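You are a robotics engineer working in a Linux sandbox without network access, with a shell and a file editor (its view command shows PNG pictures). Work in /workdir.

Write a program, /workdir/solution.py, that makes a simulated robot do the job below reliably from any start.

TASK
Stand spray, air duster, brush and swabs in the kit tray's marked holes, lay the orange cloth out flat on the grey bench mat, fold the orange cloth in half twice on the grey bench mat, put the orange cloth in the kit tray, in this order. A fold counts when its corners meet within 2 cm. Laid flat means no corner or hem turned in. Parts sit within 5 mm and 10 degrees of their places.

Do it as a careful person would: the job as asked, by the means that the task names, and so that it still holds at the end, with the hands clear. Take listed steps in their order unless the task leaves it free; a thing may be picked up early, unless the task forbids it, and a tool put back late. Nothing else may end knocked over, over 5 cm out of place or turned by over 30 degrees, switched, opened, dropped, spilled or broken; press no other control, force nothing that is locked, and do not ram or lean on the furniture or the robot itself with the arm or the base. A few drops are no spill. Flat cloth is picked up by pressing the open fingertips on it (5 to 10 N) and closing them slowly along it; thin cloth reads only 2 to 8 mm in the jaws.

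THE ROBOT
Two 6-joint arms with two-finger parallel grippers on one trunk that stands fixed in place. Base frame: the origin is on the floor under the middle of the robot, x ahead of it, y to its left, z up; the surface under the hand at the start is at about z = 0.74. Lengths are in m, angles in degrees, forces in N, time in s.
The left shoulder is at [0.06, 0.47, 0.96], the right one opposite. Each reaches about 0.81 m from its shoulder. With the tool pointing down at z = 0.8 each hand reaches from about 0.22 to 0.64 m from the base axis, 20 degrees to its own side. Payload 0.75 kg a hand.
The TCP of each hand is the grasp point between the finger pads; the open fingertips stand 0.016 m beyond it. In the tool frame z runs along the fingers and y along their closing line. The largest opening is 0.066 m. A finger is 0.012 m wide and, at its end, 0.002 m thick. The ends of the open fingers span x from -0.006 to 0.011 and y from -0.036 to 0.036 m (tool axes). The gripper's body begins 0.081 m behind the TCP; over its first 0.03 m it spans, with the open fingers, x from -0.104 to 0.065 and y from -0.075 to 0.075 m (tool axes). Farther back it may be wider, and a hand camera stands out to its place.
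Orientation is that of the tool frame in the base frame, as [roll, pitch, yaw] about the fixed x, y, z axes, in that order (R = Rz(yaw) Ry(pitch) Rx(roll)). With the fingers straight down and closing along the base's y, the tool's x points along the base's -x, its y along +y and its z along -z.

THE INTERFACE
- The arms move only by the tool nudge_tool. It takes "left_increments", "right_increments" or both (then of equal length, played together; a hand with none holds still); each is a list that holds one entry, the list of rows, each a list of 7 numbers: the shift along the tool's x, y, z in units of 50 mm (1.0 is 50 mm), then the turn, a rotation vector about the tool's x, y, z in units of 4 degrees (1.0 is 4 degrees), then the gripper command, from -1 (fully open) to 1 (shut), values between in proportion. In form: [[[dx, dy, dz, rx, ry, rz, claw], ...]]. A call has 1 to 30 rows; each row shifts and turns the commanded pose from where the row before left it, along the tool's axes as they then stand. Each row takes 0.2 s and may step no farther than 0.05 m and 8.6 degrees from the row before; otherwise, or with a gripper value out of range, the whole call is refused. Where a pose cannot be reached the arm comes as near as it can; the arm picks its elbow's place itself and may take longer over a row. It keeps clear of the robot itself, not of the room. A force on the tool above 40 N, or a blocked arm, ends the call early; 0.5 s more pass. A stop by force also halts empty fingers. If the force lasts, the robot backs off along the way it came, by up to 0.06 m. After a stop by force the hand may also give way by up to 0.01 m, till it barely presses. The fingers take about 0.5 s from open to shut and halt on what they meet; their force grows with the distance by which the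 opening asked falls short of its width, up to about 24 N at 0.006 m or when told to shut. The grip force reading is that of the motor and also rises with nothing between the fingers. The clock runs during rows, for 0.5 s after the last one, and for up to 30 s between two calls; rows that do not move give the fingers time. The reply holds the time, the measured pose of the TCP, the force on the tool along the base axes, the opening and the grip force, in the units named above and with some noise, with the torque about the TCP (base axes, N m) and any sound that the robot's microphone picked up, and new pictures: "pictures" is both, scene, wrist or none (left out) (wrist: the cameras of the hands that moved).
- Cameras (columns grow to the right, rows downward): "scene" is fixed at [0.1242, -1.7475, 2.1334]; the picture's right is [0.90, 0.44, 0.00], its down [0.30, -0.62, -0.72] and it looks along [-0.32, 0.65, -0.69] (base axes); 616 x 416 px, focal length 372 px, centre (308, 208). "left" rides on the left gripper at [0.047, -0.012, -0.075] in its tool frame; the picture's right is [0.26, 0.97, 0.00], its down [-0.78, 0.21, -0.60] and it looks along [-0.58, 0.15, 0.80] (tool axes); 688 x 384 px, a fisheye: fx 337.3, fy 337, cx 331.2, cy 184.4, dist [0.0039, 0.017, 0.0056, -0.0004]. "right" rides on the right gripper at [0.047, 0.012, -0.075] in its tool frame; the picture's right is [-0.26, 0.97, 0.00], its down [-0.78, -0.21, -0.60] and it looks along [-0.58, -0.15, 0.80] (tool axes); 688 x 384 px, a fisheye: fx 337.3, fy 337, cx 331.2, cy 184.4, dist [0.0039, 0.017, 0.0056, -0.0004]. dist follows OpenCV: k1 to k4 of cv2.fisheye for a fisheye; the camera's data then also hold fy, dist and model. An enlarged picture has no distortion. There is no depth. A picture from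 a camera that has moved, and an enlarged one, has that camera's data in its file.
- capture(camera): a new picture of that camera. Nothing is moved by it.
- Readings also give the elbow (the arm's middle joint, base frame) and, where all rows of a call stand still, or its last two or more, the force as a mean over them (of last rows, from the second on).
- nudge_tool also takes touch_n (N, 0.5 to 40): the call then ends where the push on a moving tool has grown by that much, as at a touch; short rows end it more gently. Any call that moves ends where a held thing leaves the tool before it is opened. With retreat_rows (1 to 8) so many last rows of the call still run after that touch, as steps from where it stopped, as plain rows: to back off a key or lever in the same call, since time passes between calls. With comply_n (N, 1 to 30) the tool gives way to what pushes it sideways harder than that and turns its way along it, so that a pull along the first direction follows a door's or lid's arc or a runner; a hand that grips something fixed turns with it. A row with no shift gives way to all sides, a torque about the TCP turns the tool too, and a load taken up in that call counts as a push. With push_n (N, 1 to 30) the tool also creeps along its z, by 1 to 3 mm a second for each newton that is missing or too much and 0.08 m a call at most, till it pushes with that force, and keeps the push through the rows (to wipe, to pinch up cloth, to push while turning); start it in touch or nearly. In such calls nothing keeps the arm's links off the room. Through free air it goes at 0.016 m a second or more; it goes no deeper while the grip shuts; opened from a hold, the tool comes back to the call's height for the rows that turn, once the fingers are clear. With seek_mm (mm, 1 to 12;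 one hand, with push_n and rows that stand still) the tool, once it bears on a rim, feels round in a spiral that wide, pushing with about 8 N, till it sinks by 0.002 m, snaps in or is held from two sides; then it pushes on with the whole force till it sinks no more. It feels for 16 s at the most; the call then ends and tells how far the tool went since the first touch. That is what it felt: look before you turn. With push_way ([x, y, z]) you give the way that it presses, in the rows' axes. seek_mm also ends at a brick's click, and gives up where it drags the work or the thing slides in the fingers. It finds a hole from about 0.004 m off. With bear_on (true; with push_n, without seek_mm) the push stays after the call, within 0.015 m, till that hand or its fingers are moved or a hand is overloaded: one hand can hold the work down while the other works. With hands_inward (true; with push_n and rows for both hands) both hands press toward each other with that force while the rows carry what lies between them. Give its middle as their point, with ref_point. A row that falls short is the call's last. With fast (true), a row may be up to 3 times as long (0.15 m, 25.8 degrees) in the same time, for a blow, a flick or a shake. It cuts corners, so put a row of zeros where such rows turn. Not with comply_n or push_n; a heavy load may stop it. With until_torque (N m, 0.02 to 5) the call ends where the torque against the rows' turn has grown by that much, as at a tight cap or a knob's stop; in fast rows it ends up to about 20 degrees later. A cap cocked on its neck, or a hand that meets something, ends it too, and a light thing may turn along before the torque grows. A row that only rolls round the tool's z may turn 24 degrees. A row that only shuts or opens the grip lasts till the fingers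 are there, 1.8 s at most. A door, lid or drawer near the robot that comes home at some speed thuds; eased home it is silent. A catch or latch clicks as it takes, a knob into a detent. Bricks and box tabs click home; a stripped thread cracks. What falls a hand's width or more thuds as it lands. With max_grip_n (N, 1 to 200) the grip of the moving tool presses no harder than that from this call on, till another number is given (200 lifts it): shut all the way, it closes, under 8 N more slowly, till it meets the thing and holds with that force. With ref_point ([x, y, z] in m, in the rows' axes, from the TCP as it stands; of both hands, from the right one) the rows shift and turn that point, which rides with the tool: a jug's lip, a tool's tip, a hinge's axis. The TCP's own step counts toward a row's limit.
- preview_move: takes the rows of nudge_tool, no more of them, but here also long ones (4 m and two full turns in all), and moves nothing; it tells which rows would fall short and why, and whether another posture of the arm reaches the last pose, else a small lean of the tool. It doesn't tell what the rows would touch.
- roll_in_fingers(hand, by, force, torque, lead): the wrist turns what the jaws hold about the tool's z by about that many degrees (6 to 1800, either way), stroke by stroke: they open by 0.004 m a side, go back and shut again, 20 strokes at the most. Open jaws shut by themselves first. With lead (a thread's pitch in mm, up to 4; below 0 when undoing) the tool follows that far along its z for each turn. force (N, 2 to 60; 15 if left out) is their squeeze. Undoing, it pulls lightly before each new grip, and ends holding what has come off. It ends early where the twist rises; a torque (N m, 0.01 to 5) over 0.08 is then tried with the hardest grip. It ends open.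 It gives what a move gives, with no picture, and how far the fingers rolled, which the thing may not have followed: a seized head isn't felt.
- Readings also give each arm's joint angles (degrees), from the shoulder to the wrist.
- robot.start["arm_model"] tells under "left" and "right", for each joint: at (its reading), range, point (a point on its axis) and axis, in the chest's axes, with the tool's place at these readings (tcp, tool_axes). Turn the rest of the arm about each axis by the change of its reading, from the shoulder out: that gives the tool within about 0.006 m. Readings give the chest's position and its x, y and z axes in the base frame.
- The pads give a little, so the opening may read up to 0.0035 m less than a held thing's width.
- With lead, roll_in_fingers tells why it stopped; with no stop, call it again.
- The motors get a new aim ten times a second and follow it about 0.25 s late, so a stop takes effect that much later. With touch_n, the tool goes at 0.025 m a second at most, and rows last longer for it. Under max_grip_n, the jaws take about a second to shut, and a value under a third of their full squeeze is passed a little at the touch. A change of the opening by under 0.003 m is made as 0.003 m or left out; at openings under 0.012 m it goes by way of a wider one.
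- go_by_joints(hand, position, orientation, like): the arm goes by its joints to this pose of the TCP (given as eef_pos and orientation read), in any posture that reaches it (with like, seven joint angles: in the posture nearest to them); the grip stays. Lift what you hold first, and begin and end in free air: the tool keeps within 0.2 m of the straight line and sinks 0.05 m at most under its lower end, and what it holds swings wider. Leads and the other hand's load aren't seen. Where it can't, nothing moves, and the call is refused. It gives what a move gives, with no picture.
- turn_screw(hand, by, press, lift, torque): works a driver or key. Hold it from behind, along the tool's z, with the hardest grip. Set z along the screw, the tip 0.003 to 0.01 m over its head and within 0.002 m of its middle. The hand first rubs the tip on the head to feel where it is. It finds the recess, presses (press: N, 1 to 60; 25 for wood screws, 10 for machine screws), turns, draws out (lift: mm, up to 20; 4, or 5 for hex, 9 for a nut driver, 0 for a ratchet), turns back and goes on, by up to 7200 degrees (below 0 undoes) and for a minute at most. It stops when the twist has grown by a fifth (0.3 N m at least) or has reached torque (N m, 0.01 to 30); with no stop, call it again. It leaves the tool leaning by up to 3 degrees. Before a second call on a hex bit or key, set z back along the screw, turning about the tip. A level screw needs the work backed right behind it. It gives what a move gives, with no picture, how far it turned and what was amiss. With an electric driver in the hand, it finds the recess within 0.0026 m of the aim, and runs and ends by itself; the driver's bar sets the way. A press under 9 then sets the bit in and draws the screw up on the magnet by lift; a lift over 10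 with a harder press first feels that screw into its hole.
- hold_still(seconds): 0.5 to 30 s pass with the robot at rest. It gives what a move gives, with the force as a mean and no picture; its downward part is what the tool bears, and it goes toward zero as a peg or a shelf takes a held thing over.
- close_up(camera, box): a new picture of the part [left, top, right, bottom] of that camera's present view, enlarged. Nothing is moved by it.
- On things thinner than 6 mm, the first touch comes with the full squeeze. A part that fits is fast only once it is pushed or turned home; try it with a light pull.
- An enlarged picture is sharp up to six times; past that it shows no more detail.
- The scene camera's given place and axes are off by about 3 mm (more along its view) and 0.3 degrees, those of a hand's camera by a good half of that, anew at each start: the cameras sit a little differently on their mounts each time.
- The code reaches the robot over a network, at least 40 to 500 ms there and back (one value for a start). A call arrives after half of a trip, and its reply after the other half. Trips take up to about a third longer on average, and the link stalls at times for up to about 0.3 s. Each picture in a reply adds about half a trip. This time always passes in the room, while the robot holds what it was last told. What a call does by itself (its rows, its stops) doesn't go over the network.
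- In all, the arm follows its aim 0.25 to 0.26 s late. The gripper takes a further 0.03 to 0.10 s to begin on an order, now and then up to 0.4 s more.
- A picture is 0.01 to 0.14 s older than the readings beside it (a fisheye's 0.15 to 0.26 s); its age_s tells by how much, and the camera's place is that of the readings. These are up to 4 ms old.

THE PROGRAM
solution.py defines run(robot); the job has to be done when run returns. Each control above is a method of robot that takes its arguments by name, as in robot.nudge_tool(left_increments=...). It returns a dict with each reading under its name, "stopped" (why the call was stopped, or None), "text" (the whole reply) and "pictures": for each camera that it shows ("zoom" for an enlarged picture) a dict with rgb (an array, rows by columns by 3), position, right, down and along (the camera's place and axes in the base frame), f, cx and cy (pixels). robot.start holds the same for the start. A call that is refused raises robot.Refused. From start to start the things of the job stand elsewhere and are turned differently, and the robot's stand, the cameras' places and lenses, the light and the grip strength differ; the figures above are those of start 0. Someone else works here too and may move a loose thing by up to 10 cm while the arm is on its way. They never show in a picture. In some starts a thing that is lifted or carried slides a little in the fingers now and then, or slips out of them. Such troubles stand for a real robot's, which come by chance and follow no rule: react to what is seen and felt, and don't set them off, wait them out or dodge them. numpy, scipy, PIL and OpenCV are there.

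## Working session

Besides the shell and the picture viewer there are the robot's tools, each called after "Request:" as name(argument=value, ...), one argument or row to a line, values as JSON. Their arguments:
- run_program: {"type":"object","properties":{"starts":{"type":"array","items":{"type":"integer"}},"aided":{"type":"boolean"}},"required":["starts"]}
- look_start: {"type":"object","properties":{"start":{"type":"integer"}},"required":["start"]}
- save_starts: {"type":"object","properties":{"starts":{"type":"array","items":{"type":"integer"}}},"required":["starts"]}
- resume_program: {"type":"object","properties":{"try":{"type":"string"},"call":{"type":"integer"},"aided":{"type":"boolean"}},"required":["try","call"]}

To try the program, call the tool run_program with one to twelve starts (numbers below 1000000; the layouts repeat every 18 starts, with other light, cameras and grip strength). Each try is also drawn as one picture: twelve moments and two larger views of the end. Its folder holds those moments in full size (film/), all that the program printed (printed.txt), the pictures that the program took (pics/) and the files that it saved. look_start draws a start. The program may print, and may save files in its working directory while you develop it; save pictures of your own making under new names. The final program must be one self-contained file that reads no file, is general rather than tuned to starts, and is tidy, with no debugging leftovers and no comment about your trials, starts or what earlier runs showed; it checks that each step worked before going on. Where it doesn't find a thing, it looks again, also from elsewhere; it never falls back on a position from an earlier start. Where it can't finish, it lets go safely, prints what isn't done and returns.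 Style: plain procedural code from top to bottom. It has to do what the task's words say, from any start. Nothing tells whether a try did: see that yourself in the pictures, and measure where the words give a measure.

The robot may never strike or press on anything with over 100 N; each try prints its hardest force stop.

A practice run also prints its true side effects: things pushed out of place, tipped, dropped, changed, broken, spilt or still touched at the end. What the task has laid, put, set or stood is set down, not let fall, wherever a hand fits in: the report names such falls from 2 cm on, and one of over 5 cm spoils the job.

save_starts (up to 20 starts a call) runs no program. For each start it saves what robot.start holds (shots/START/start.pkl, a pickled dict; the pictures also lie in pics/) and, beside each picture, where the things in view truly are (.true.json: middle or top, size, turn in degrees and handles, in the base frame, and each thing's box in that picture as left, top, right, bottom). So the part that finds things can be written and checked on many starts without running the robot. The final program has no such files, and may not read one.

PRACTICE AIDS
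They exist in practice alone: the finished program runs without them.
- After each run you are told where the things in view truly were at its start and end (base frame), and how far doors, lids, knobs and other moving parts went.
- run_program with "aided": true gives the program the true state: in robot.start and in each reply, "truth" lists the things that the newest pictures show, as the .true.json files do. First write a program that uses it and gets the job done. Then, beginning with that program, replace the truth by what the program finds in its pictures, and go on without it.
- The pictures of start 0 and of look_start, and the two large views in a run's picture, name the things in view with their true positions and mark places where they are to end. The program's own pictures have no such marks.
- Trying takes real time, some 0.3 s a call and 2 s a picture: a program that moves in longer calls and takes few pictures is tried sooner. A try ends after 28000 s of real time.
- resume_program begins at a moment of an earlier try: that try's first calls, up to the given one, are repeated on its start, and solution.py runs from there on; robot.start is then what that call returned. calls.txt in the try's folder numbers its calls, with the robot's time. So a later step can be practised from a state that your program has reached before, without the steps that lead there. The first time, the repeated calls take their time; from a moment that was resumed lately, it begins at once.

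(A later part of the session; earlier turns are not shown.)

```bash
cd /workdir; cat dev/src/p7*.py dev/src/p80*.py
```

```text
# ---------------------------------------------------------------- laying the cloth out

# The share of its way that the held hem has gone at each height. The cloth trails taut all along.
LAY = [(0, 1.03), (0.2, 0.99), (0.68, 0.845), (0.88, 0.789), (1, 0.766)]


def tray_side():
    """The y of the tray's left side."""
    return to_base(world.tray, box_points(*((-half, half) for half in TRAY_HALF), (0, 0)))[:, 1].max()


def work_centre():
    return np.array([0.42, max(0.0, tray_side() + 0.23), TABLE])


def plan_lay(holds, half, outward):
    """The longest clear way to hang the cloth up and draw it out over the mat, outward or toward the robot; or None."""
    frame = (0.0, work_centre()[1], 0.0)
    aside = frame[1] - half - SHOULDER["right"][1]
    for reach in (0.72, 0.70, 0.68, 0.66):
        far = SHOULDER["right"][0] + np.sqrt((reach if outward else reach + 0.03) ** 2 - aside ** 2)
        if outward:
            begin, end, pitches = 0.25, min(far, 0.61), (0, 0, 10, 20, 25)
        else:
            begin, end, pitches = min(far, 0.66), max(0.28, world.mat[0] - MAT_HALF[0] + 0.065), (28, 22, 0, -20, -25)
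        way = [(0.42, 1.0, half - 0.01, 0), (begin, 1.05, half, pitches[0])]
        way += [(begin + share * (end - begin), z, half, pitch) for (share, z), pitch in zip(LAY, pitches)]
        paths = abreast(frame, way, holds)
        poses = {hand: [leaning(hand, *place) for place in path] for hand, path in paths.items()}
        if (all(feasible(hand, poses[hand][3:], 0.03, least=0) for hand in HANDS)
                and min(map(hands_gap, *poses.values())) > 0.025):
            return paths
    return None


def plan_lift(shape, hem):
    """The best pinches for both hands at the ends of a stretch of the outline and their way from there, or None."""
    best = None
    for ends in (hem.ends, hem.ends[::-1]):
        if 210 < bearing(ends[0] - ends[1]) % 360 < 330:
            continue
        ways = [pinches(hand, shape, end, ends[0] - ends[1])[:10] for hand, end in zip(HANDS, ends)]
        for grips in sorted(product(*ways), key=lambda pair: pair[0].cost + pair[1].cost):
            across = grips[0].point - grips[1].point
            swing = (270 - bearing(across)) % 360 - 180
            outward = np.cross(across, UP) @ (shape.middle - grips[0].point) < 0
            span = min(norm(first - second) for first in grips[0].tips for second in grips[1].tips)
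            half = (span + hem.length - norm(ends[0] - ends[1])) / 2 + 0.005
            loss = 0.5 * (grips[0].cost + grips[1].cost) + 0.0001 * abs(swing)
            paths = ((best is None or loss < best.loss) and half > 0.065
                     and all(abs(grip.yaw + swing + 45 * SIDE[hand]) < 135 for hand, grip in zip(HANDS, grips))
                     and hands_gap(*(tip_pose(grip.point, grip.axes) for grip in grips)) > 0.03
                     and plan_lay({hand: tool(grip.yaw + swing) for hand, grip in zip(HANDS, grips)}, half, outward))
            if paths:
                loss += 0.5 * max(0, CLOTH + 0.01 - abs(paths["left"][-1][0] - paths["left"][1][0])[0])
                if best is None or loss < best.loss:
                    best = Bag(grips=dict(zip(HANDS, grips)), paths=paths, loss=loss)
                    best.about = (round(float(swing)), bool(outward), round(float(half), 3), [int(g.yaw) for g in grips])  #DEV
    return best


def lift_and_lay(plan):
    """Hangs the cloth from both hands and draws it out over the mat. Returns where the held hem then lies."""
    pinch({hand: (grip.point, grip.axes) for hand, grip in plan.grips.items()})
    glide({hand: [(at_height(grip.point, ABOVE_ALL), grip.axes)] for hand, grip in plan.grips.items()}, 0.03)
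    glide({hand: path[:2] for hand, path in plan.paths.items()}, 0.03, rest=2)
    carried()  #DEV
    glide({hand: path[2:] for hand, path in plan.paths.items()}, 0.03)
    carried()  #DEV
    unpinch(HANDS, 0.03)
    return np.array([at_height(path[-1][0], TABLE) for path in plan.paths.values()])


def plan_stroke(shape):
    """The longest way to draw the open cloth along by the corners of its near or its far hem, or None."""
    form = four_corners(shape)
    if shape.cover < 0.83 or form.sides.min() < 0.25 or abs(form.turned) > 15:
        return None
    along = unit(form.corners[1:3].sum(0) - form.corners[::3].sum(0))
    lengths = [length for length in (0.08, 0.065, 0.05, 0.035, 0.02) if length > 0.7 * (CLOTH - form.sides[::2].min())]
    for length, (way, ends) in product(lengths, ((1, [2, 1]), (-1, [3, 0]))):
        corners, plan = form.corners[ends], {}
        for hand, corner in zip(HANDS, corners):
            outward = np.cross(UP, along) * SIDE[hand]
            near = level_grid(corner[:2] - 0.05, corner[:2] + 0.05, TABLE, CELL).reshape(-1, 3)
            start = near[np.argmin(norm(near - corner + 0.018 * (way * along + outward)) + (depth_in(shape, near) < 0.015))]
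            end = corners.mean(0) + length * way * along + (CLOTH / 2 + 0.004) * outward + start - corner
            for pitch, yaw in product(way * np.array([10, 20, 30, 40]), SIDE[hand] * np.array([0, -30, -60])):
                axes = tool(yaw, pitch)
                if hand not in plan and feasible(hand, [tip_pose(point, axes) for point in np.linspace(start, end, 3)], 0.02):
                    plan[hand] = start, end, axes
        if (len(plan) == 2 and norm(corners[0] - corners[1]) > 0.275 and form.bends[ends].min() > 50
                and within_mat([end for _, end, _ in plan.values()], 0.035)):
            return plan
    return None


def stroke_out(plan):
    """Slides the cloth along under the fingertips, which pulls out ripples and unrolls what is tucked under behind."""
    stroke(plan, 0.014)
    glide({hand: [(tip(hand) + 0.05 * UP, axes)] for hand, (_, _, axes) in plan.items()}, 0.02)


def draw(shape, point, end, low):
    """Takes a point of the cloth's outline to another place with one hand. Returns whether a hand could."""
    for hand in sorted(HANDS, key=lambda hand: norm(end - SHOULDER[hand])):
        for grip in pinches(hand, shape, point, np.zeros(3))[:1] if norm((end - SHOULDER[hand])[:2]) < 0.68 else ():
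            log("fetch", hand, grip.point, end)  #DEV
            park(OTHER[hand])
            pinch({hand: (grip.point, grip.axes)})
            end = end + grip.point - point
            high = TABLE + 0.04 if low and room(np.linspace(grip.point, end, 12) + 0.04 * UP).min() > 0.06 else ABOVE_ALL
            glide({hand: [(at_height(grip.point, high), grip.axes), (at_height(end, high), grip.axes),
                          (at_height(end, TABLE + 0.025), grip.axes)]}, 0.025)
            unpinch([hand])
            return True
    return False


def free_hem(shape, hems):
    """Draws one of these hems along by its end to where both hands can take it. Returns whether that was possible."""
    for length, hem, way in product((0.03, 0.06, 0.09), hems, (1, -1)):
        first, last = hem.ends[::way]
        shift = length * unit(first - last)
        there = Bag(depth=shape.depth, origin=shape.origin + shift, middle=shape.middle + shift)
        end = first + shift + 0.02 * unit(shift)
        if (within_mat(end, 0.03) and room(end + 0.05 * UP) > 0.04 and plan_lift(there, Bag(ends=hem.ends + shift, length=hem.length))
                and draw(shape, first, end, low=True)):
            return True
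    return False


def fetch(shape):
    """Draws the cloth to the middle of the free mat, and a small bundle open. Returns whether a hand could get at it."""
    centre = work_centre()
    shift, bundle = centre - shape.middle, norm(shape.outline - shape.middle).max() < 0.125
    if bundle and norm(shift) < 0.12:
        shift = np.array([-0.1, 0.28, 0.0])
        points = sorted(shape.outline[::12], key=lambda point: point @ (-1, 1, 0))
    else:
        points = sorted(shape.outline[::12], key=lambda point: -point @ shift)
    return any(draw(shape, point, np.clip(point + shift, (0.3, centre[1] - 0.12, 0), (0.55, centre[1] + 0.22, 1)), not bundle)
               for point in points)


def within_mat(points, margin=0.0):
    return (abs(to_frame(world.mat, points)[..., :2]) < np.subtract(MAT_HALF, margin)).all()


def on_mat(shape):
    return within_mat(shape.outline) and room(shape.outline + 0.01 * UP).min() > 0


def lies_flat(shape, slack):
    """Whether the cloth lies square to the robot as a full square, with no corner or hem turned in."""
    form = four_corners(shape)
    return (on_mat(shape) and abs(form.turned) < 20
            and shape.cover > 0.95 - 2 * slack and form.bends.min() > 61 - 500 * slack and form.dent < 0.012 + slack
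            and form.sides.min() > CLOTH - 0.013 - slack and form.diagonals.min() > np.sqrt(2) * CLOTH - 0.014 - slack)


def lay_anew(shape, tried):
    """Lifts the cloth by its likeliest hem and lays it, or else fetches it nearer. Returns where the held hem lies."""
    hems = likely_hems(shape)
    # A stretch that was held last time, or missed, without the cloth coming open is less likely a hem.
    for hem in hems:
        hem.score -= (norm(tried[:, :, None] - hem.ends).min(1).max(1) < 0.07).sum() * (0.08 if shape.cover < 0.8 else 0.05)
    hems = sorted(hems, key=lambda hem: -hem.score)[:5]
    value, plan = -1, None
    for hem in hems:
        option = plan_lift(shape, hem) if hem.score - 0.03 > value else None
        if option and hem.score - option.loss > value:
            value, plan = hem.score - option.loss, option
    log("hems", [(round(float(each.score), 3), each.ends[:, :2].round(3).tolist()) for each in hems[:3]], value, plan and (plan.about, round(float(plan.paths['left'][1][0][0]), 3), round(float(plan.paths['left'][-1][0][0]), 3), [(g.point[:2].round(3).tolist(), int(g.yaw)) for g in plan.grips.values()]))  #DEV
    if plan is None or (value < hems[0].score - 0.09 and not world.fetched):
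        better = [hem for hem in hems if hem.score > max(value + 0.08, 0.27)]
        moved = not world.fetched and free_hem(shape, better)
        world.fetched = True
        if moved or ((plan is None or norm(shape.middle - work_centre()) > 0.06) and fetch(shape)):
            return tried[:0]
        if plan is None:
            raise Failed("no hand can get at the orange cloth")
    world.fetched = False
    try:
        return lift_and_lay(plan)[None]
    except Missed as trouble:
        log("MISSED", trouble)  #DEV
        drop_cloth()
        return np.vstack([tried, [[grip.point for grip in plan.grips.values()]]])


def lay_out(shape):
    """Lays the cloth anew and strokes it out until it is flat. Returns its silhouette."""
    # If the cloth lies folded already, its near side is no hem.
    tried, strokes, world.fetched = four_corners(shape).corners[None, ::3], 0, False
    for attempt in range(30):
        if lies_flat(shape, 0.001 * np.clip(attempt - 5, 0, 8)) and len(plan_first_fold(shape)) == 2:
            return shape
        DEV.attempts = getattr(DEV, "attempts", 0) + 1  #DEV
        if DEV.attempts > DEV.cap: break  #DEV
        plan = plan_stroke(shape) if strokes < 3 else None
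        try:
            if plan:
                strokes, tried = strokes + 1, tried + (plan["left"][1] - plan["left"][0]) / 2
                log("STROKE", [(a[:2].round(3).tolist(), b[:2].round(3).tolist(), tool_angles(h, c).round().tolist()) for h, (a, b, c) in plan.items()])  #DEV
                stroke_out(plan)
            else:
                strokes, tried = 0, lay_anew(shape, tried)
        except Missed as trouble:
            log("MISSED", trouble)  #DEV
            drop_cloth()
        shape = see_cloth(work_centre())
    raise Failed("the orange cloth could not be laid out flat")


# ---------------------------------------------------------------- folding

def on_outline(shape, point, way):
    """Where the outline crosses the line that goes from inside through a point."""
    line = point + np.arange(-0.03, 0.03, 0.0005)[:, None] * way
    return line[max(np.count_nonzero(depth_in(shape, line) > CELL / 2) - 1, 0)]


def side_middles(shape):
    """The middles of the outline's left and right side, and the direction from the left to the right one."""
    corners = four_corners(shape).corners
    rightward = unit(corners[:2].sum(0) - corners[2:].sum(0))
    return on_outline(shape, corners[2:].mean(0), -rightward), on_outline(shape, corners[:2].mean(0), rightward), rightward


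def plan_first_fold(shape):
    """The pinches at the middles of the left and the right hem, as far as the hands can get there."""
    *middles, rightward = side_middles(shape)
    plan = {}
    for (hand, middle), pitch in product(zip(HANDS, middles), (8, 16, 24, 32)):
        inward = SIDE[hand] * rightward
        point, axes = middle + 0.018 * inward, tool(bearing(inward), pitch)
        if hand not in plan and feasible(hand, [tip_pose(point, axes)], 0.05):
            plan[hand] = point, axes
    return plan


# The way of the fingertips as they lay the hanging halves down toward the robot: x, z and the pitch of each hand.
FIRST_LAY = [(0.52, 0.895, 15), (0.39, 0.775, (14, 28)), (0.355, 0.756, (8, 30)), (0.325, 0.751, (3, 30))]


def fold_first(shape):
    """Lifts the cloth by both ends of its middle line and lays it as a strip, closed toward the robot.

    Returns its silhouette.
    """
    plan = plan_first_fold(shape)
    pinch(plan, 0.05)
    holds, half = {hand: tool(-90 * SIDE[hand], 8) for hand in HANDS}, CLOTH / 2 - 0.011
    left, right = (plan[hand][0] for hand in HANDS)
    here = (*(left + right)[:2] / 2, np.radians(bearing(left - right) - 90))
    there = (0.0, min(max(0.085, tray_side() + 0.3), world.mat[1] + MAT_HALF[1] - 0.175), 0.0)
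    glide(abreast(here, [(0, 0.84, half, 0), (0, 0.91, half, 0)], holds), 0.025)
    glide(abreast(there, [(x, 0.935, half, 15) for x in (0.555, 0.535)], holds), 0.025)
    carried()  #DEV
    steer(abreast(there, [(x, z, half, pitch) for x, z, pitch in FIRST_LAY], holds))
    unpinch(HANDS, 0.03, back=0.02)
    return see_cloth((0.40, there[1]), 2, 0.42)


def folded_once(shape):
    form = four_corners(shape)
    return (on_mat(shape) and abs(form.sides[1::2] - CLOTH).max() < 0.014 and 0.14 < form.sides[::2].min()
            and form.sides[::2].max() < 0.169 and form.dent < 0.014 and form.bulge < 0.022 and abs(form.turned) < 12)


def strip_ends(shape):
    """The strip's left and right end, a little way in from its far hems."""
    corners, rightward = four_corners(shape).corners, side_middles(shape)[2]
    insets = np.linspace(0.012, 0.028, 5)[:, None] * np.cross(UP, rightward)
    return [np.mean([on_outline(shape, point, way) for point in corner - insets], 0)
            for corner, way in ((corners[2], -rightward), (corners[1], rightward))]


def lead_upper_layer(shape):
    """Strokes the strip's upper layer a little to the right. Returns the new silhouette.

    It will be the inner one of the second fold and so come out longer; this shares that between both its ends.
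    """
    hand, width = "right", 0.014
    for _ in range(3):
        left, right = strip_ends(shape)
        rightward, short = unit(right - left), CLOTH + LEAD - norm(right - left)
        log("lead", norm(right - left) * 1000, right)  #DEV
        order_y(keep=True)  #DEV
        if short < 0.002:
            break
        start = right - 0.045 * rightward - 0.004 * np.cross(UP, rightward)
        axes = leaning(hand, start, tool(bearing(-rightward), 10))[1]
        world.jaws[hand] = width
        hover({hand: (start, axes)}, TABLE + 0.012)
        # The pressed fingertips stray toward the shoulder, so they aim a little ahead.
        start, shift = tip(hand), (1.5 * min(short, 0.005) + 0.003) * (rightward + 0.3 * np.cross(UP, rightward))
        press_along(hand, [(start + share * shift, axes) for share in (0, 0.5, 1, 1)], [width] * 4)
        height = world.command[hand][0][2]
        send({hand: [(at_height(reading(hand)[0], height + rise), world.command[hand][1], width) for rise in (0.003, 0.012, 0.025)]})
        pat("lifted")  #DEV
        recommand(hand, *reading(hand))
        shape = see_cloth(shape.middle, 2, 0.42)
    return shape


LEAD = 0.0115
# The way of the fingertips that carry the strip's left end over: how far before its right end, z, and the tool's lean.
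OVER = [(0.277, 0.78, 38), (0.24, 0.815, 22), (0.165, 0.835, 15), (0.114, 0.815, 10), (0.066, 0.785, 5), (0.044, 0.765, 0)]
OFF = [(0.015, 0.775, 0), (-0.003, 0.82, 0)]


def fold_second(shape):
    """Folds the strip's left half over the right one. Returns the square's silhouette."""
    def along(way):
        return {"left": [(at_height(end - before * rightward, z), facing("left", rightward, lean)) for before, z, lean in way]}

    start, _, rightward = side_middles(shape)
    park("right")
    scoop("left", start, rightward, SCOOP)
    end = tip("left") + (strip_ends(shape)[1] - tip("left")) @ rightward * rightward + 0.002 * np.cross(UP, rightward)
    log("ends", start, end)  #DEV
    pat("scooped")  #DEV
    steer(along(OVER), 0.03)
    film(end + [0, 0.06, 0.04], 0.13)  #DEV
    open_gently(["left"], 0.03)
    pat("opened")  #DEV
    glide(along(OFF), 0.015)
    pat("off")  #DEV
    corner, axes = end - 0.04 * np.cross(UP, rightward), tool(bearing(-rightward) - 180)
    world.jaws["left"] = 0.045
    glide({"left": [(at_height(corner - 0.075 * rightward, z), axes) for z in (0.83, SWEEP + 0.006)]}, 0.03)
    steer({"left": [(at_height(corner - before * rightward, SWEEP), axes) for before in (0.06, 0.0)]}, 0.02)
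    return see_cloth(end - 0.08 * rightward, 3, 0.34)


SWEEP = TABLE + 0.03


def folded_twice(strip, shape):
    """Whether the strip has become a square, its upper half neither standing out at the corners nor falling short."""
    before, form = four_corners(strip).corners, four_corners(shape)
    rightward = side_middles(strip)[2]
    crease = ((shape.outline - before.mean(0)) @ rightward).min()
    log("square", norm(form.corners - before)[:2] * 1000, crease * 1000)  #DEV
    return (on_mat(shape) and norm(form.corners - before)[:2].max() < 0.019 and -0.011 < crease < 0.014
            and 0.135 < form.sides.min() and form.sides.max() < 0.172 and max(form.dent, form.bulge) < 0.016)


# ---------------------------------------------------------------- putting the cloth in the tray

# The way of the fingertips in the tray's frame, over its left wall and down into the basin, with the tool's lean.
INTO_TRAY = [((-0.015, 0.15, 0.82), -15), ((-0.03, 0.06, 0.83), -3),
             ((-0.028, -0.005, 0.82), 3), ((-0.024, -0.03, 0.795), 4), ((-0.024, -0.028, 0.765), 4)]
# The fingers leave toward the loose corners, which combs the lowest layer straight.
OUT_OF_TRAY = [((-0.005, -0.05, 0.772), 5), ((0.02, -0.08, 0.795), 12)]
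CARRY_LEAN = 33
STOW_AT = 0.022


def stowed(shape):
    """Whether the cloth lies in the tray's basin, still folded."""
    return basin_depth(shape.outline).min() > -0.008 and 0.22 < shape.cover < 0.3 and four_corners(shape).sides.max() < 0.18


def draw_into_tray(shape):
    """Takes the folded cloth by its right side and draws it low over the tray's wall.

    It stays flat that way, so its layers keep their places. Returns whether it lies well.
    """
    hand, (_, edge, ahead) = "right", side_middles(shape)
    park("left")
    find_tray_again()
    scoop(hand, edge + STOW_AT * np.cross(UP, ahead), -ahead, DEEP_SCOOP)
    pat("scooped")  #DEV
    path = [(to_base(world.tray, point), tool(yaw + np.degrees(world.tray[2]), 0, CARRY_LEAN)) for point, yaw in INTO_TRAY]
    path.insert(0, (at_height(tip(hand) + 0.015 * unit(path[0][0] - tip(hand)), tip(hand)[2] + 0.012), facing(hand, -ahead, CARRY_LEAN)))
    steer({hand: path}, 0.03)
    film((world.tray[0] - 0.03, world.tray[1], 0.78), 0.15, "down")  #DEV
    open_gently([hand], 0.044)
    pat("opened")  #DEV
    steer({hand: [(to_base(world.tray, point), turn((0, -np.radians(pitch), 0)) @ pose(hand)[1]) for point, pitch in OUT_OF_TRAY]}, 0.02)
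    pat("off")  #DEV
    views = watch(to_base(world.tray, (-0.04, 0.06, 0)), 0.4, [hand])
    film((world.tray[0] - 0.03, world.tray[1], 0.78), 0.15, "end")  #DEV
    shape = silhouette(views, TABLE + 0.016)
    report(shape)  #DEV
    pat("end")  #DEV
    return shape is not None and stowed(shape)


# ---------------------------------------------------------------- the job

def fold_and_stow(shape):
    """One go at folding the flat cloth twice and putting it in the tray. Returns whether all of that came out true."""
    strip = fold_first(shape)
    log("FOLDED1", folded_once(strip))  #DEV
    order_y()  #DEV
    if not folded_once(strip):
        return False
    strip = lead_upper_layer(strip)
    shape = fold_second(strip)
    pat("mat")  #DEV
    film(shape.middle + 0.02 * UP, 0.12, "square")  #DEV
    log("FOLDED2", folded_twice(strip, shape))  #DEV
    if DEV.start in DEV.refuse: DEV.refuse = (); return False  #DEV
    if not folded_twice(strip, shape):
        return False
    world.done += 1
    return draw_into_tray(shape)


def put_cloth_away():
    world.heap = []
    park(*HANDS)
    for _ in range(6):
        world.done = len(ITEMS)
        DEV.attempts = 0  #DEV
        shape = lay_out(see_cloth(work_centre()))
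        world.done += 1
        log("FLAT")  #DEV
        try:
            if fold_and_stow(shape):
                log("END")  #DEV
                return
        except Missed as trouble:
            log("MISSED", trouble)  #DEV
            drop_cloth()
    raise Failed("the orange cloth did not keep its folds")


def let_go_of_all():
    for hand in list(world.held):
        put_down(hand)
        world.jaws[hand] = OPEN
        move({hand: [pose(hand)]}, rest=3)
    drop_cloth()


def run(robot):
    robot = Spy(robot)  #DEV
    begin(robot)
    steps = ["stand the %s in its hole" % name for name in ITEMS]
    steps += ["lay the cloth out flat", "fold it twice", "put it in the kit tray"]
    try:
        take_stock(calibrate())
        log('calibrated', world.debug, world.mat, world.tray); pickle.dump((world.error, world.mat, world.tray, world.cast), open('cal.pkl', 'wb'))  #DEV
        for name in ITEMS:
            stand_item(name)
            world.done += 1
        log('ITEMS DONE')  #DEV
        put_cloth_away()
    except (Failed, robot.Refused) as trouble:
        log('FAILED', trouble)  #DEV
        print("Stopped because %s. Not done: %s." % (trouble, "; ".join(steps[world.done:])))
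        let_go_of_all()
    park(*HANDS)
```

```bash
cd /workdir; cat dev/src/p65*.py dev/src/p60*.py
```

```text
# ---------------------------------------------------------------- handling cloth
# Here a hand's place is that of its fingertips, with the tool's axes.

FINGERTIP = np.array([0.0035, 0, TIP])
WRIST_POINTS = box_points((-0.03, 0.03), (-0.03, 0.03), (-0.23, -0.11))[::3]
ABOVE_ALL = 0.90
PINCH = 0.045


def tip(hand):
    position, axes = pose(hand)
    return position + axes @ FINGERTIP


def tip_pose(point, axes):
    return np.asarray(point, float) - axes @ FINGERTIP, axes


def leaning(hand, point, axes):
    """The pose with the fingertips at a point and the tool leant toward the shoulder no more than reach asks."""
    hinge = np.cross(unit(at_height(point - SHOULDER[hand], 0)), UP)
    options = []
    for lean in np.radians(sorted(range(-30, 76, 2), key=lambda angle: abs(angle - 0.1))):
        goal = tip_pose(point, turn(hinge * lean) @ axes)
        options.append((ease(hand, *goal), goal))
        if options[-1][0] > 2:
            break
    return max(options, key=lambda option: option[0])[1]


def glide(paths, step=0.035, rest=0):
    """Takes the fingertips of one hand or both through lists of places, leaning the tools as reach asks."""
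    last = {hand: (tip(hand), pose(hand)[1]) for hand in paths}
    poses = {hand: [] for hand in paths}
    for goals in zip(*paths.values()):
        goals = {hand: (np.asarray(point, float), axes) for hand, (point, axes) in zip(paths, goals)}
        count = 1 + int(max(max(norm(point - last[hand][0]) / (1.9 * step),
                                norm(tool_angles(hand, axes) - tool_angles(hand, last[hand][1])) / 14)
                            for hand, (point, axes) in goals.items()))
        for hand, goal in goals.items():
            poses[hand] += [leaning(hand, *each) for each in between(hand, last[hand], goal, np.arange(1, count + 1) / count)]
        last = goals
    for _ in range(4):
        stopped = move(poses, step, rest)
        if not stopped:
            return
        # Cloth that shifts in the jaws ends a call, though it may well be held still.
        if "left the tool" not in stopped:
            break
        done = np.argmin(sum(norm([position - pose(hand)[0] for position, _ in path]) for hand, path in poses.items()))
        poses = {hand: path[done:] for hand, path in poses.items()}
    raise Missed(stopped)


def steer(paths, step=0.025):
    """Like glide, but step by step, each making up for what the joints' friction held back."""
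    last = {hand: (tip(hand), pose(hand)[1]) for hand in paths}
    for goals in zip(*paths.values()):
        goals = dict(zip(paths, goals))
        count = 1 + int(max(max(norm(point - last[hand][0]) / step, norm(turn_between(last[hand][1], axes)) / 0.12)
                            for hand, (point, axes) in goals.items()))
        for share in np.arange(1, count + 1) / count:
            stopped = send(rows_toward({hand: motor_pose(hand, *leaning(hand, *between(hand, last[hand], goal, [share])[0]))
                                        for hand, goal in goals.items()}))
            log("lag", [(((world.command[hand][0] - reading(hand)[0]) * 1000).round().tolist(), round(float(np.degrees(norm(turn_between(reading(hand)[1], world.command[hand][1])))), 1), force(hand).tolist(), (tip(hand) * 1000).round().tolist()) for hand in goals]) if getattr(DEV, "lag", 0) else 0  #DEV
            if stopped and "left the tool" not in stopped:
                raise Missed(stopped)
        pat("steer")  #DEV
        last = goals


def rows_toward(wanted, least=2):
    """Rows that shift and turn each hand's command by as much as its reading is off a pose in motor terms."""
    offsets = {hand: (position - reading(hand)[0], turn_between(reading(hand)[1], axes))
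               for hand, (position, axes) in wanted.items()}
    count = max(least, *(1 + int(max(norm(shift) / 0.04, norm(twist) / 0.13)) for shift, twist in offsets.values()))
    return {hand: [(world.command[hand][0] + part * shift, turn(part * twist) @ world.command[hand][1], world.jaws[hand])
                   for part in np.arange(1, count + 1) / count] for hand, (shift, twist) in offsets.items()}


def hands_gap(left, right):
    clouds = [swept(np.vstack([hand_points(0.03)[::2], WRIST_POINTS]), [each])[0] for each in (left, right)]
    return norm(clouds[0][:, None] - clouds[1]).min()


def watching(hand, centre, distance):
    """A place from which the hand's camera has a point in the middle of what the fingers leave free."""
    hinge = np.cross(unit(at_height(centre - SHOULDER[hand], 0) - [0.1, 0, 0]), UP)
    for lean in range(14, 50, 2):
        axes = turn(hinge * np.radians(lean)) @ tool(-10 * SIDE[hand])
        position = centre - axes @ (CAMERA + [-0.1 * distance, 0, distance])
        if ease(hand, position, axes) > 3:
            break
    return position + axes @ FINGERTIP, axes


def watch(centre, distance, hands=HANDS):
    """Pictures of a place on the bench from above."""
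    paths = {}
    for hand in hands:
        world.jaws[hand] = OPEN
        paths[hand] = [(at_height(tip(hand), max(tip(hand)[2], ABOVE_ALL)), pose(hand)[1]),
                       watching(hand, at_height(centre, TABLE) + [0, 0.045 * SIDE[hand], 0], distance)]
    glide(paths, 0.045, rest=2)
    return [look(hand, OVERVIEW) for hand in hands]


def see_cloth(centre, layers=1, distance=0.47):
    """The cloth's silhouette; where it isn't wholly in view, the hands look from elsewhere too."""
    views = []
    for places in (STOCK_LOOKS, SURVEY[1:5], SECOND_SURVEY):
        DEV.tag = "layers%d" % layers  #DEV
        views += watch(centre, distance)
        DEV.tag = ""  #DEV
        shape = silhouette(views, TABLE + 0.004 * layers)
        if shape is None:
            views += look_round(places)
            shape = silhouette(views, TABLE + 0.004 * layers)
        if shape is not None:
            report(shape)  #DEV
            if shape.whole or places is SECOND_SURVEY:
                return shape
            centre, distance = shape.middle, 0.5
    raise Failed("the orange cloth was not found")


def bear_down(hands, newtons):
    """Lowers the fingertips until they press with about this force."""
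    for _ in range(12):
        rows = {}
        for hand in hands:
            short = newtons - force(hand)[2]
            if short > 0.2 * newtons:
                position, axes = world.command[hand]
                way = UP + 0.5 * unit(at_height(position - SHOULDER[hand], 0)) * (short > 2.5 and force(hand)[2] > 2.5)
                rows[hand] = [(position - way * min(0.004, short * 0.0006), axes, world.jaws[hand])]
        if not rows:
            return
        send(rows)


def hover(goals, z):
    """Brings the fingertips to just over their places, from straight above."""
    paths = {}
    for hand, (point, axes) in goals.items():
        level = max(tip(hand)[2], z + 0.02) if norm((tip(hand) - point)[:2]) < 0.07 else ABOVE_ALL
        paths[hand] = [(at_height(tip(hand), max(tip(hand)[2], level)), pose(hand)[1]),
                       (at_height(point, min(level, ABOVE_ALL)), axes), (at_height(point, min(level, z + 0.05)), axes)]
    glide(paths, 0.04)
    poses = {hand: tip_pose(at_height(point, z), axes) for hand, (point, axes) in goals.items()}
    stopped = move({hand: [(position + 0.008 * UP, axes)] for hand, (position, axes) in poses.items()}, 0.02)
    if stopped or move({hand: [(position + (position - pose(hand)[0]) * [1, 1, 0], axes)]
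                        for hand, (position, axes) in poses.items()}, 0.02):
        raise Missed("the way down to the cloth is blocked")


def shut(hands, push):
    """Shuts the jaws slowly while they press on the cloth."""
    for _ in range(4):
        bear_down(hands, push)
        widths = [*np.arange(max(opening(hand) for hand in hands) - 0.005, 0.011, -0.005), 0.0]
        if not send({hand: [(*world.command[hand], width) for width in widths] for hand in hands}):
            return


def holds_cloth(hand):
    return 0.0012 < opening(hand) < 0.03


def pinch(goals, width=PINCH, push=9, layers=1):
    """Pinches up the cloth at the given places and lifts it a little."""
    for more in range(3):
        for hand in goals:
            world.jaws[hand] = min(width + 0.007 * more, OPEN)
        hover(goals, TABLE + 0.006 * layers)
        bear_down(goals, push + 2 * more)
        log("down", [(hand, (tip(hand) - at_height(goals[hand][0], TABLE)) * 1000, force(hand)[2]) for hand in goals])  #DEV
        shut(goals, push + 2 * more)
        glide({hand: [(tip(hand) + 0.025 * UP, axes)] for hand, (_, axes) in goals.items()}, 0.012)
        log("pinched", [opening(hand) for hand in goals])  #DEV
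        goals = {hand: goal for hand, goal in goals.items() if not holds_cloth(hand)}
        if not goals:
            return
    raise Missed("the cloth could not be pinched")


def open_gently(hands, width):
    for hand in hands:
        world.jaws[hand] = max(opening(hand), 0.008)
    set_jaws({hand: width for hand in hands}, rows=round(width / 0.007))


def unpinch(hands, width=0.035, back=0.05):
    """Opens the jaws and draws them back, then up, off the cloth."""
    open_gently(hands, width)
    glide({hand: [(tip(hand) - back * pose(hand)[1][:, 2] + (0.055 - back) * UP, pose(hand)[1])] for hand in hands}, 0.015)


# How a folded cloth is scooped: how far the lower fingertip is under its edge and how far along it, the opening,
# and the tool's lean.
SCOOP = [(-0.015, -0.042, 0.055, 56), (-0.004, -0.038, 0.055, 56), (0.005, -0.023, 0.055, 56), (0.014, -0.008, 0.05, 56),
         (0.022, -0.002, 0.034, 52), (0.029, 0, 0.014, 47)]
DEEP_SCOOP = [(-0.011, -0.065, 0.064, 47), (0.003, -0.06, 0.064, 53), (0.012, -0.044, 0.064, 57), (0.021, -0.027, 0.064, 57),
              (0.03, -0.011, 0.056, 56), (0.038, -0.002, 0.038, 52), (0.044, 0, 0.02, 47)]


def press_along(hand, places, widths):
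    """Slides the fingertips through places, with an opening for each, while they press down lightly."""
    poses = [motor_pose(hand, *tip_pose(*place)) for place in places]
    for before, (position, axes), width in zip(poses[:1] + poses, poses, widths):
        height = reading(hand)[0][2] + position[2] - before[0][2]
        rows = rows_toward({hand: (at_height(position, height), axes)}, 8)[hand]
        send({hand: [(*row[:2], value) for row, value in zip(rows, np.linspace(world.jaws[hand], width, len(rows) + 1)[1:])]},
             push_n=3, push_way=(-world.command[hand][1][2]).tolist())
        pat("press %.1f" % force(hand)[2])  #DEV


def facing(hand, inward, lean):
    """The tool with its fingers leant to point inward, one of them over the other."""
    return tool(bearing(-inward * SIDE[hand]) - 90, 0, -SIDE[hand] * lean)


def scoop(hand, edge, inward, steps):
    """Takes all layers at an edge: one fingertip slides under them along the mat while the other comes down on top.

    The finger lies as flat as it can, so that the hems ride up on it instead of being pushed ahead of it.
    """
    along = np.cross(UP, inward) * SIDE[hand]
    places = [(edge + under * inward + aside * along + (width / 2 + 0.001) * turn(along * np.radians(lean) * -SIDE[hand]) @ inward,
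               facing(hand, inward, lean)) for under, aside, width, lean in steps]
    log("scoop room", [round(1000 * float(room(swept(np.vstack([hand_points(step[2]), WRIST_POINTS]), [tip_pose(*place)])).min())) for place, step in zip(places, steps)])  #DEV
    if not all(feasible(hand, [tip_pose(*place)], width, 0.005) for place, (*_, width, _) in zip(places, steps)):
        raise Missed("there is no room beside the folded cloth")
    world.jaws[hand] = steps[0][2]
    hover({hand: places[0]}, places[0][0][2] + 0.004)
    press_along(hand, places, [step[2] for step in steps])
    set_jaws({hand: 0.0}, rest=2)
    log("scooped", opening(hand), (tip(hand) - edge) * 1000)  #DEV
    steer({hand: [(tip(hand) + 0.012 * UP, pose(hand)[1])]})
    recommand(hand, *reading(hand))
    if not holds_cloth(hand):
        raise Missed("the folded cloth could not be taken")


def stroke(plan, width, layers=1, step=0.04):
    """Slides the fingertips of one hand or both from a start to an end, pressing lightly. They stay down."""
    for hand in plan:
        world.jaws[hand] = width
    hover({hand: (start, axes) for hand, (start, _, axes) in plan.items()}, TABLE + 0.003 * (layers + 1))
    for _ in range(10):
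        bear_down(plan, 4)
        paths = {}
        log("stroke", [(((end - tip(hand))[:2] * 1000).round(1).tolist(), round(float(tip(hand)[2]) * 1000, 1), float(force(hand)[2])) for hand, (_, end, _) in plan.items()], truth_now() if layers > 1 else "")  #DEV
        for hand, (start, end, _) in plan.items():
            way, rest = unit(end - start), at_height(end - tip(hand), 0)
            if rest @ way > 0.1 * norm(end - start):
                position, axes = true_pose(hand, *world.command[hand])
                shift = way * min(rest @ way + 0.001, step) + 0.7 * (rest - way * (rest @ way))
                paths[hand] = [(position + shift + np.clip(force(hand)[2] - 6, 0, 5) * 0.0006 * UP, axes)]
        if not paths or move(paths, 0.01):
            return


def drop_cloth():
    """Lowers whatever cloth is still held as far as there is room, and lets go of it."""
    for hand in HANDS:
        if world.jaws[hand] == 0:
            for drop in np.arange(tip(hand)[2] - TABLE - 0.03, 0, -0.02):
                goal = leaning(hand, tip(hand) - drop * UP, pose(hand)[1])
                if ease(hand, *goal) > 0 and route_margin(hand, [pose(hand), goal], hand_points(OPEN), None) > -0.01:
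                    move({hand: [goal]}, 0.02)
                    break
    set_jaws({hand: max(world.jaws[hand], PINCH) for hand in HANDS}, rows=3)


def feasible(hand, poses, width, margin=0.012, least=3):
    """Whether a hand with this opening can take these poses, clear of everything but the cloth."""
    return (min(ease(hand, position + lift * UP, axes) for position, axes in poses for lift in (0, 0.02)) > least
            and room(swept(np.vstack([hand_points(width), WRIST_POINTS]), poses)).min() > margin)


def pinches(hand, shape, point, hem):
    """Ways to pinch the cloth close to a point of its outline, the best first: those that close across the hem."""
    near = level_grid(point[:2] - 0.06, point[:2] + 0.06, TABLE, CELL).reshape(-1, 3)
    found = []
    for yaw in np.arange(-165, 166, 15) - 45 * SIDE[hand]:
        half = heading(yaw + 90) * PINCH / 2
        fits = near[np.minimum(depth_in(shape, near + half), depth_in(shape, near - half)) > 0.009]
        if not len(fits):
            continue
        centre = fits[np.argmin(norm(fits - point))]
        for pitch in (0, 10, -10, 20, -20, 30, 40):
            goal = tip_pose(centre, tool(yaw, pitch))
            if feasible(hand, [goal], PINCH + 0.01):
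                cost = (norm(centre - point) + 0.025 * (heading(yaw + 90) @ unit(hem)) ** 2 + 0.0001 * abs(pitch - 5)
                        + 0.00008 * max(0, abs(yaw + 45 * SIDE[hand]) - 60))
                found.append(Bag(cost=cost, point=centre, yaw=yaw, axes=goal[1], tips=(centre + half, centre - half)))
                break
    return sorted(found, key=lambda each: each.cost)


def abreast(frame, way, holds):
    """Paths for both hands along a frame's x, one to each side.

    A row of the way: x, z, half their span, and the pitch; x and pitch are for both hands or a pair.
    """
    return {hand: [(to_base(frame, (np.resize(x, 2)[index], SIDE[hand] * half, z)),
                    turn(UP * frame[2]) @ turn((0, -np.radians(np.resize(pitch, 2)[index]), 0)) @ holds[hand])
                   for x, z, half, pitch in way] for index, hand in enumerate(HANDS)}


# ---------------------------------------------------------------- seeing the cloth

CLOTH = 0.315
CELL = 0.002
OVERVIEW = (40, 0, 630, 60)


def silhouette(views, z):
    """The cloth's outline at a height, anticlockwise and a cell apart, with how far inside it each cell is; or None."""
    reach = np.add(MAT_HALF, 0.1)
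    grid = level_grid(world.mat[:2] - reach, world.mat[:2] + reach, z, CELL)
    votes, seen = cloth_votes(views, grid)
    mask = cv2.morphologyEx((votes > 0.7).astype(np.uint8), cv2.MORPH_OPEN, np.ones((3, 3)))
    contours = cv2.findContours(mask, cv2.RETR_EXTERNAL, cv2.CHAIN_APPROX_NONE)[0]
    contour = max(contours, key=cv2.contourArea, default=None)
    if contour is None or cv2.contourArea(contour) * CELL ** 2 < 0.002:
        return None
    mask = cv2.drawContours(np.zeros_like(mask), [contour], -1, 1, -1)
    points = gaussian_filter1d(grid[contour[:, 0, 1], contour[:, 0, 0]], 0.8, axis=0, mode="wrap")
    if np.cross(points, np.roll(points, -1, 0))[:, 2].sum() < 0:
        points = points[::-1]
    lengths = np.cumsum(norm(points - np.roll(points, 1, 0)))
    outline = np.column_stack([np.interp(np.arange(0, lengths[-1], CELL), lengths, part, period=lengths[-1])
                               for part in (*points.T[:2], np.full(len(points), TABLE))])
    return Bag(outline=outline, origin=grid[0, 0], depth=cv2.distanceTransform(mask, cv2.DIST_L2, 5) * CELL,
               middle=at_height(grid[mask > 0].mean(0), TABLE), cover=mask.sum() * (CELL / CLOTH) ** 2,
               whole=seen[cv2.dilate(mask, np.ones((7, 7))) > 0].all(), z=z)


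def depth_in(shape, points):
    return sample(shape.depth, (points - shape.origin)[..., 1::-1] / CELL)


def bends(shape, arm):
    """By how many degrees the outline turns left at each point, between stretches of this length."""
    ahead, behind = (np.roll(shape.outline, -way * round(arm / CELL), 0) - shape.outline for way in (1, -1))
    return np.degrees(np.arctan2(np.cross(ahead, behind)[:, 2], -(ahead * behind).sum(1)))


def squareness(shape):
    """How much each point of the outline is like a corner of the cloth lying flat, from 0 to 1."""
    return np.exp(-sum(((bends(shape, arm) - angle) / 30) ** 2 for arm, angle in ((0.014, 80), (0.04, 87))))


def likely_hems(shape):
    """Stretches of the outline that may be hems, the likeliest first: their two ends and their length."""
    bend, square, count = bends(shape, 0.018), squareness(shape), len(shape.outline)
    tips = np.flatnonzero((bend > 40) & (bend == maximum_filter1d(bend, 21, mode="wrap")))
    stretches = [(first, last, 0.0) for first, last in permutations(tips, 2)]
    stretches += [(tip - back, tip - back + 100, 0.03) for tip in tips for back in (0, 100)]
    hems = []
    for first, last, doubt in stretches:
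        ends = np.array([first, last]) % count
        chord, arc = norm(np.subtract(*shape.outline[ends])), (last - first) % count * CELL
        if 0.1 < chord < CLOTH + 0.03 and arc < CLOTH + 0.07:
            score = chord - 0.7 * (arc - chord) - 3 * max(chord - CLOTH - 0.008, 0) + 0.03 * square[ends].sum() - doubt
            hems.append(Bag(score=score, ends=shape.outline[ends], length=min(arc + 0.015, CLOTH)))
    return sorted(hems, key=lambda hem: -hem.score)


def four_corners(shape):
    """The outline as a quadrangle, from the near right corner on: corners, sides, and how it departs from them."""
    angle = (cv2.minAreaRect(shape.outline[:, :2].astype(np.float32))[2] + 45) % 90 - 45
    indices = [np.argmax(shape.outline @ heading(angle + way)) for way in (225, 315, 45, 135)]
    corners = shape.outline[indices]
    sides = np.roll(corners, -1, 0) - corners
    bulges = [np.cross(np.roll(shape.outline, -first, 0)[:(last - first) % len(shape.outline) + 1] - corner, unit(side))[:, 2]
              for first, last, corner, side in zip(indices, np.roll(indices, -1), corners, sides)]
    return Bag(corners=corners, turned=angle, sides=norm(sides), diagonals=norm(corners[:2] - corners[2:]),
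               bends=maximum_filter1d(bends(shape, 0.016), 5, mode="wrap")[indices],
               dent=-min(map(min, bulges)), bulge=max(map(max, bulges)))
```

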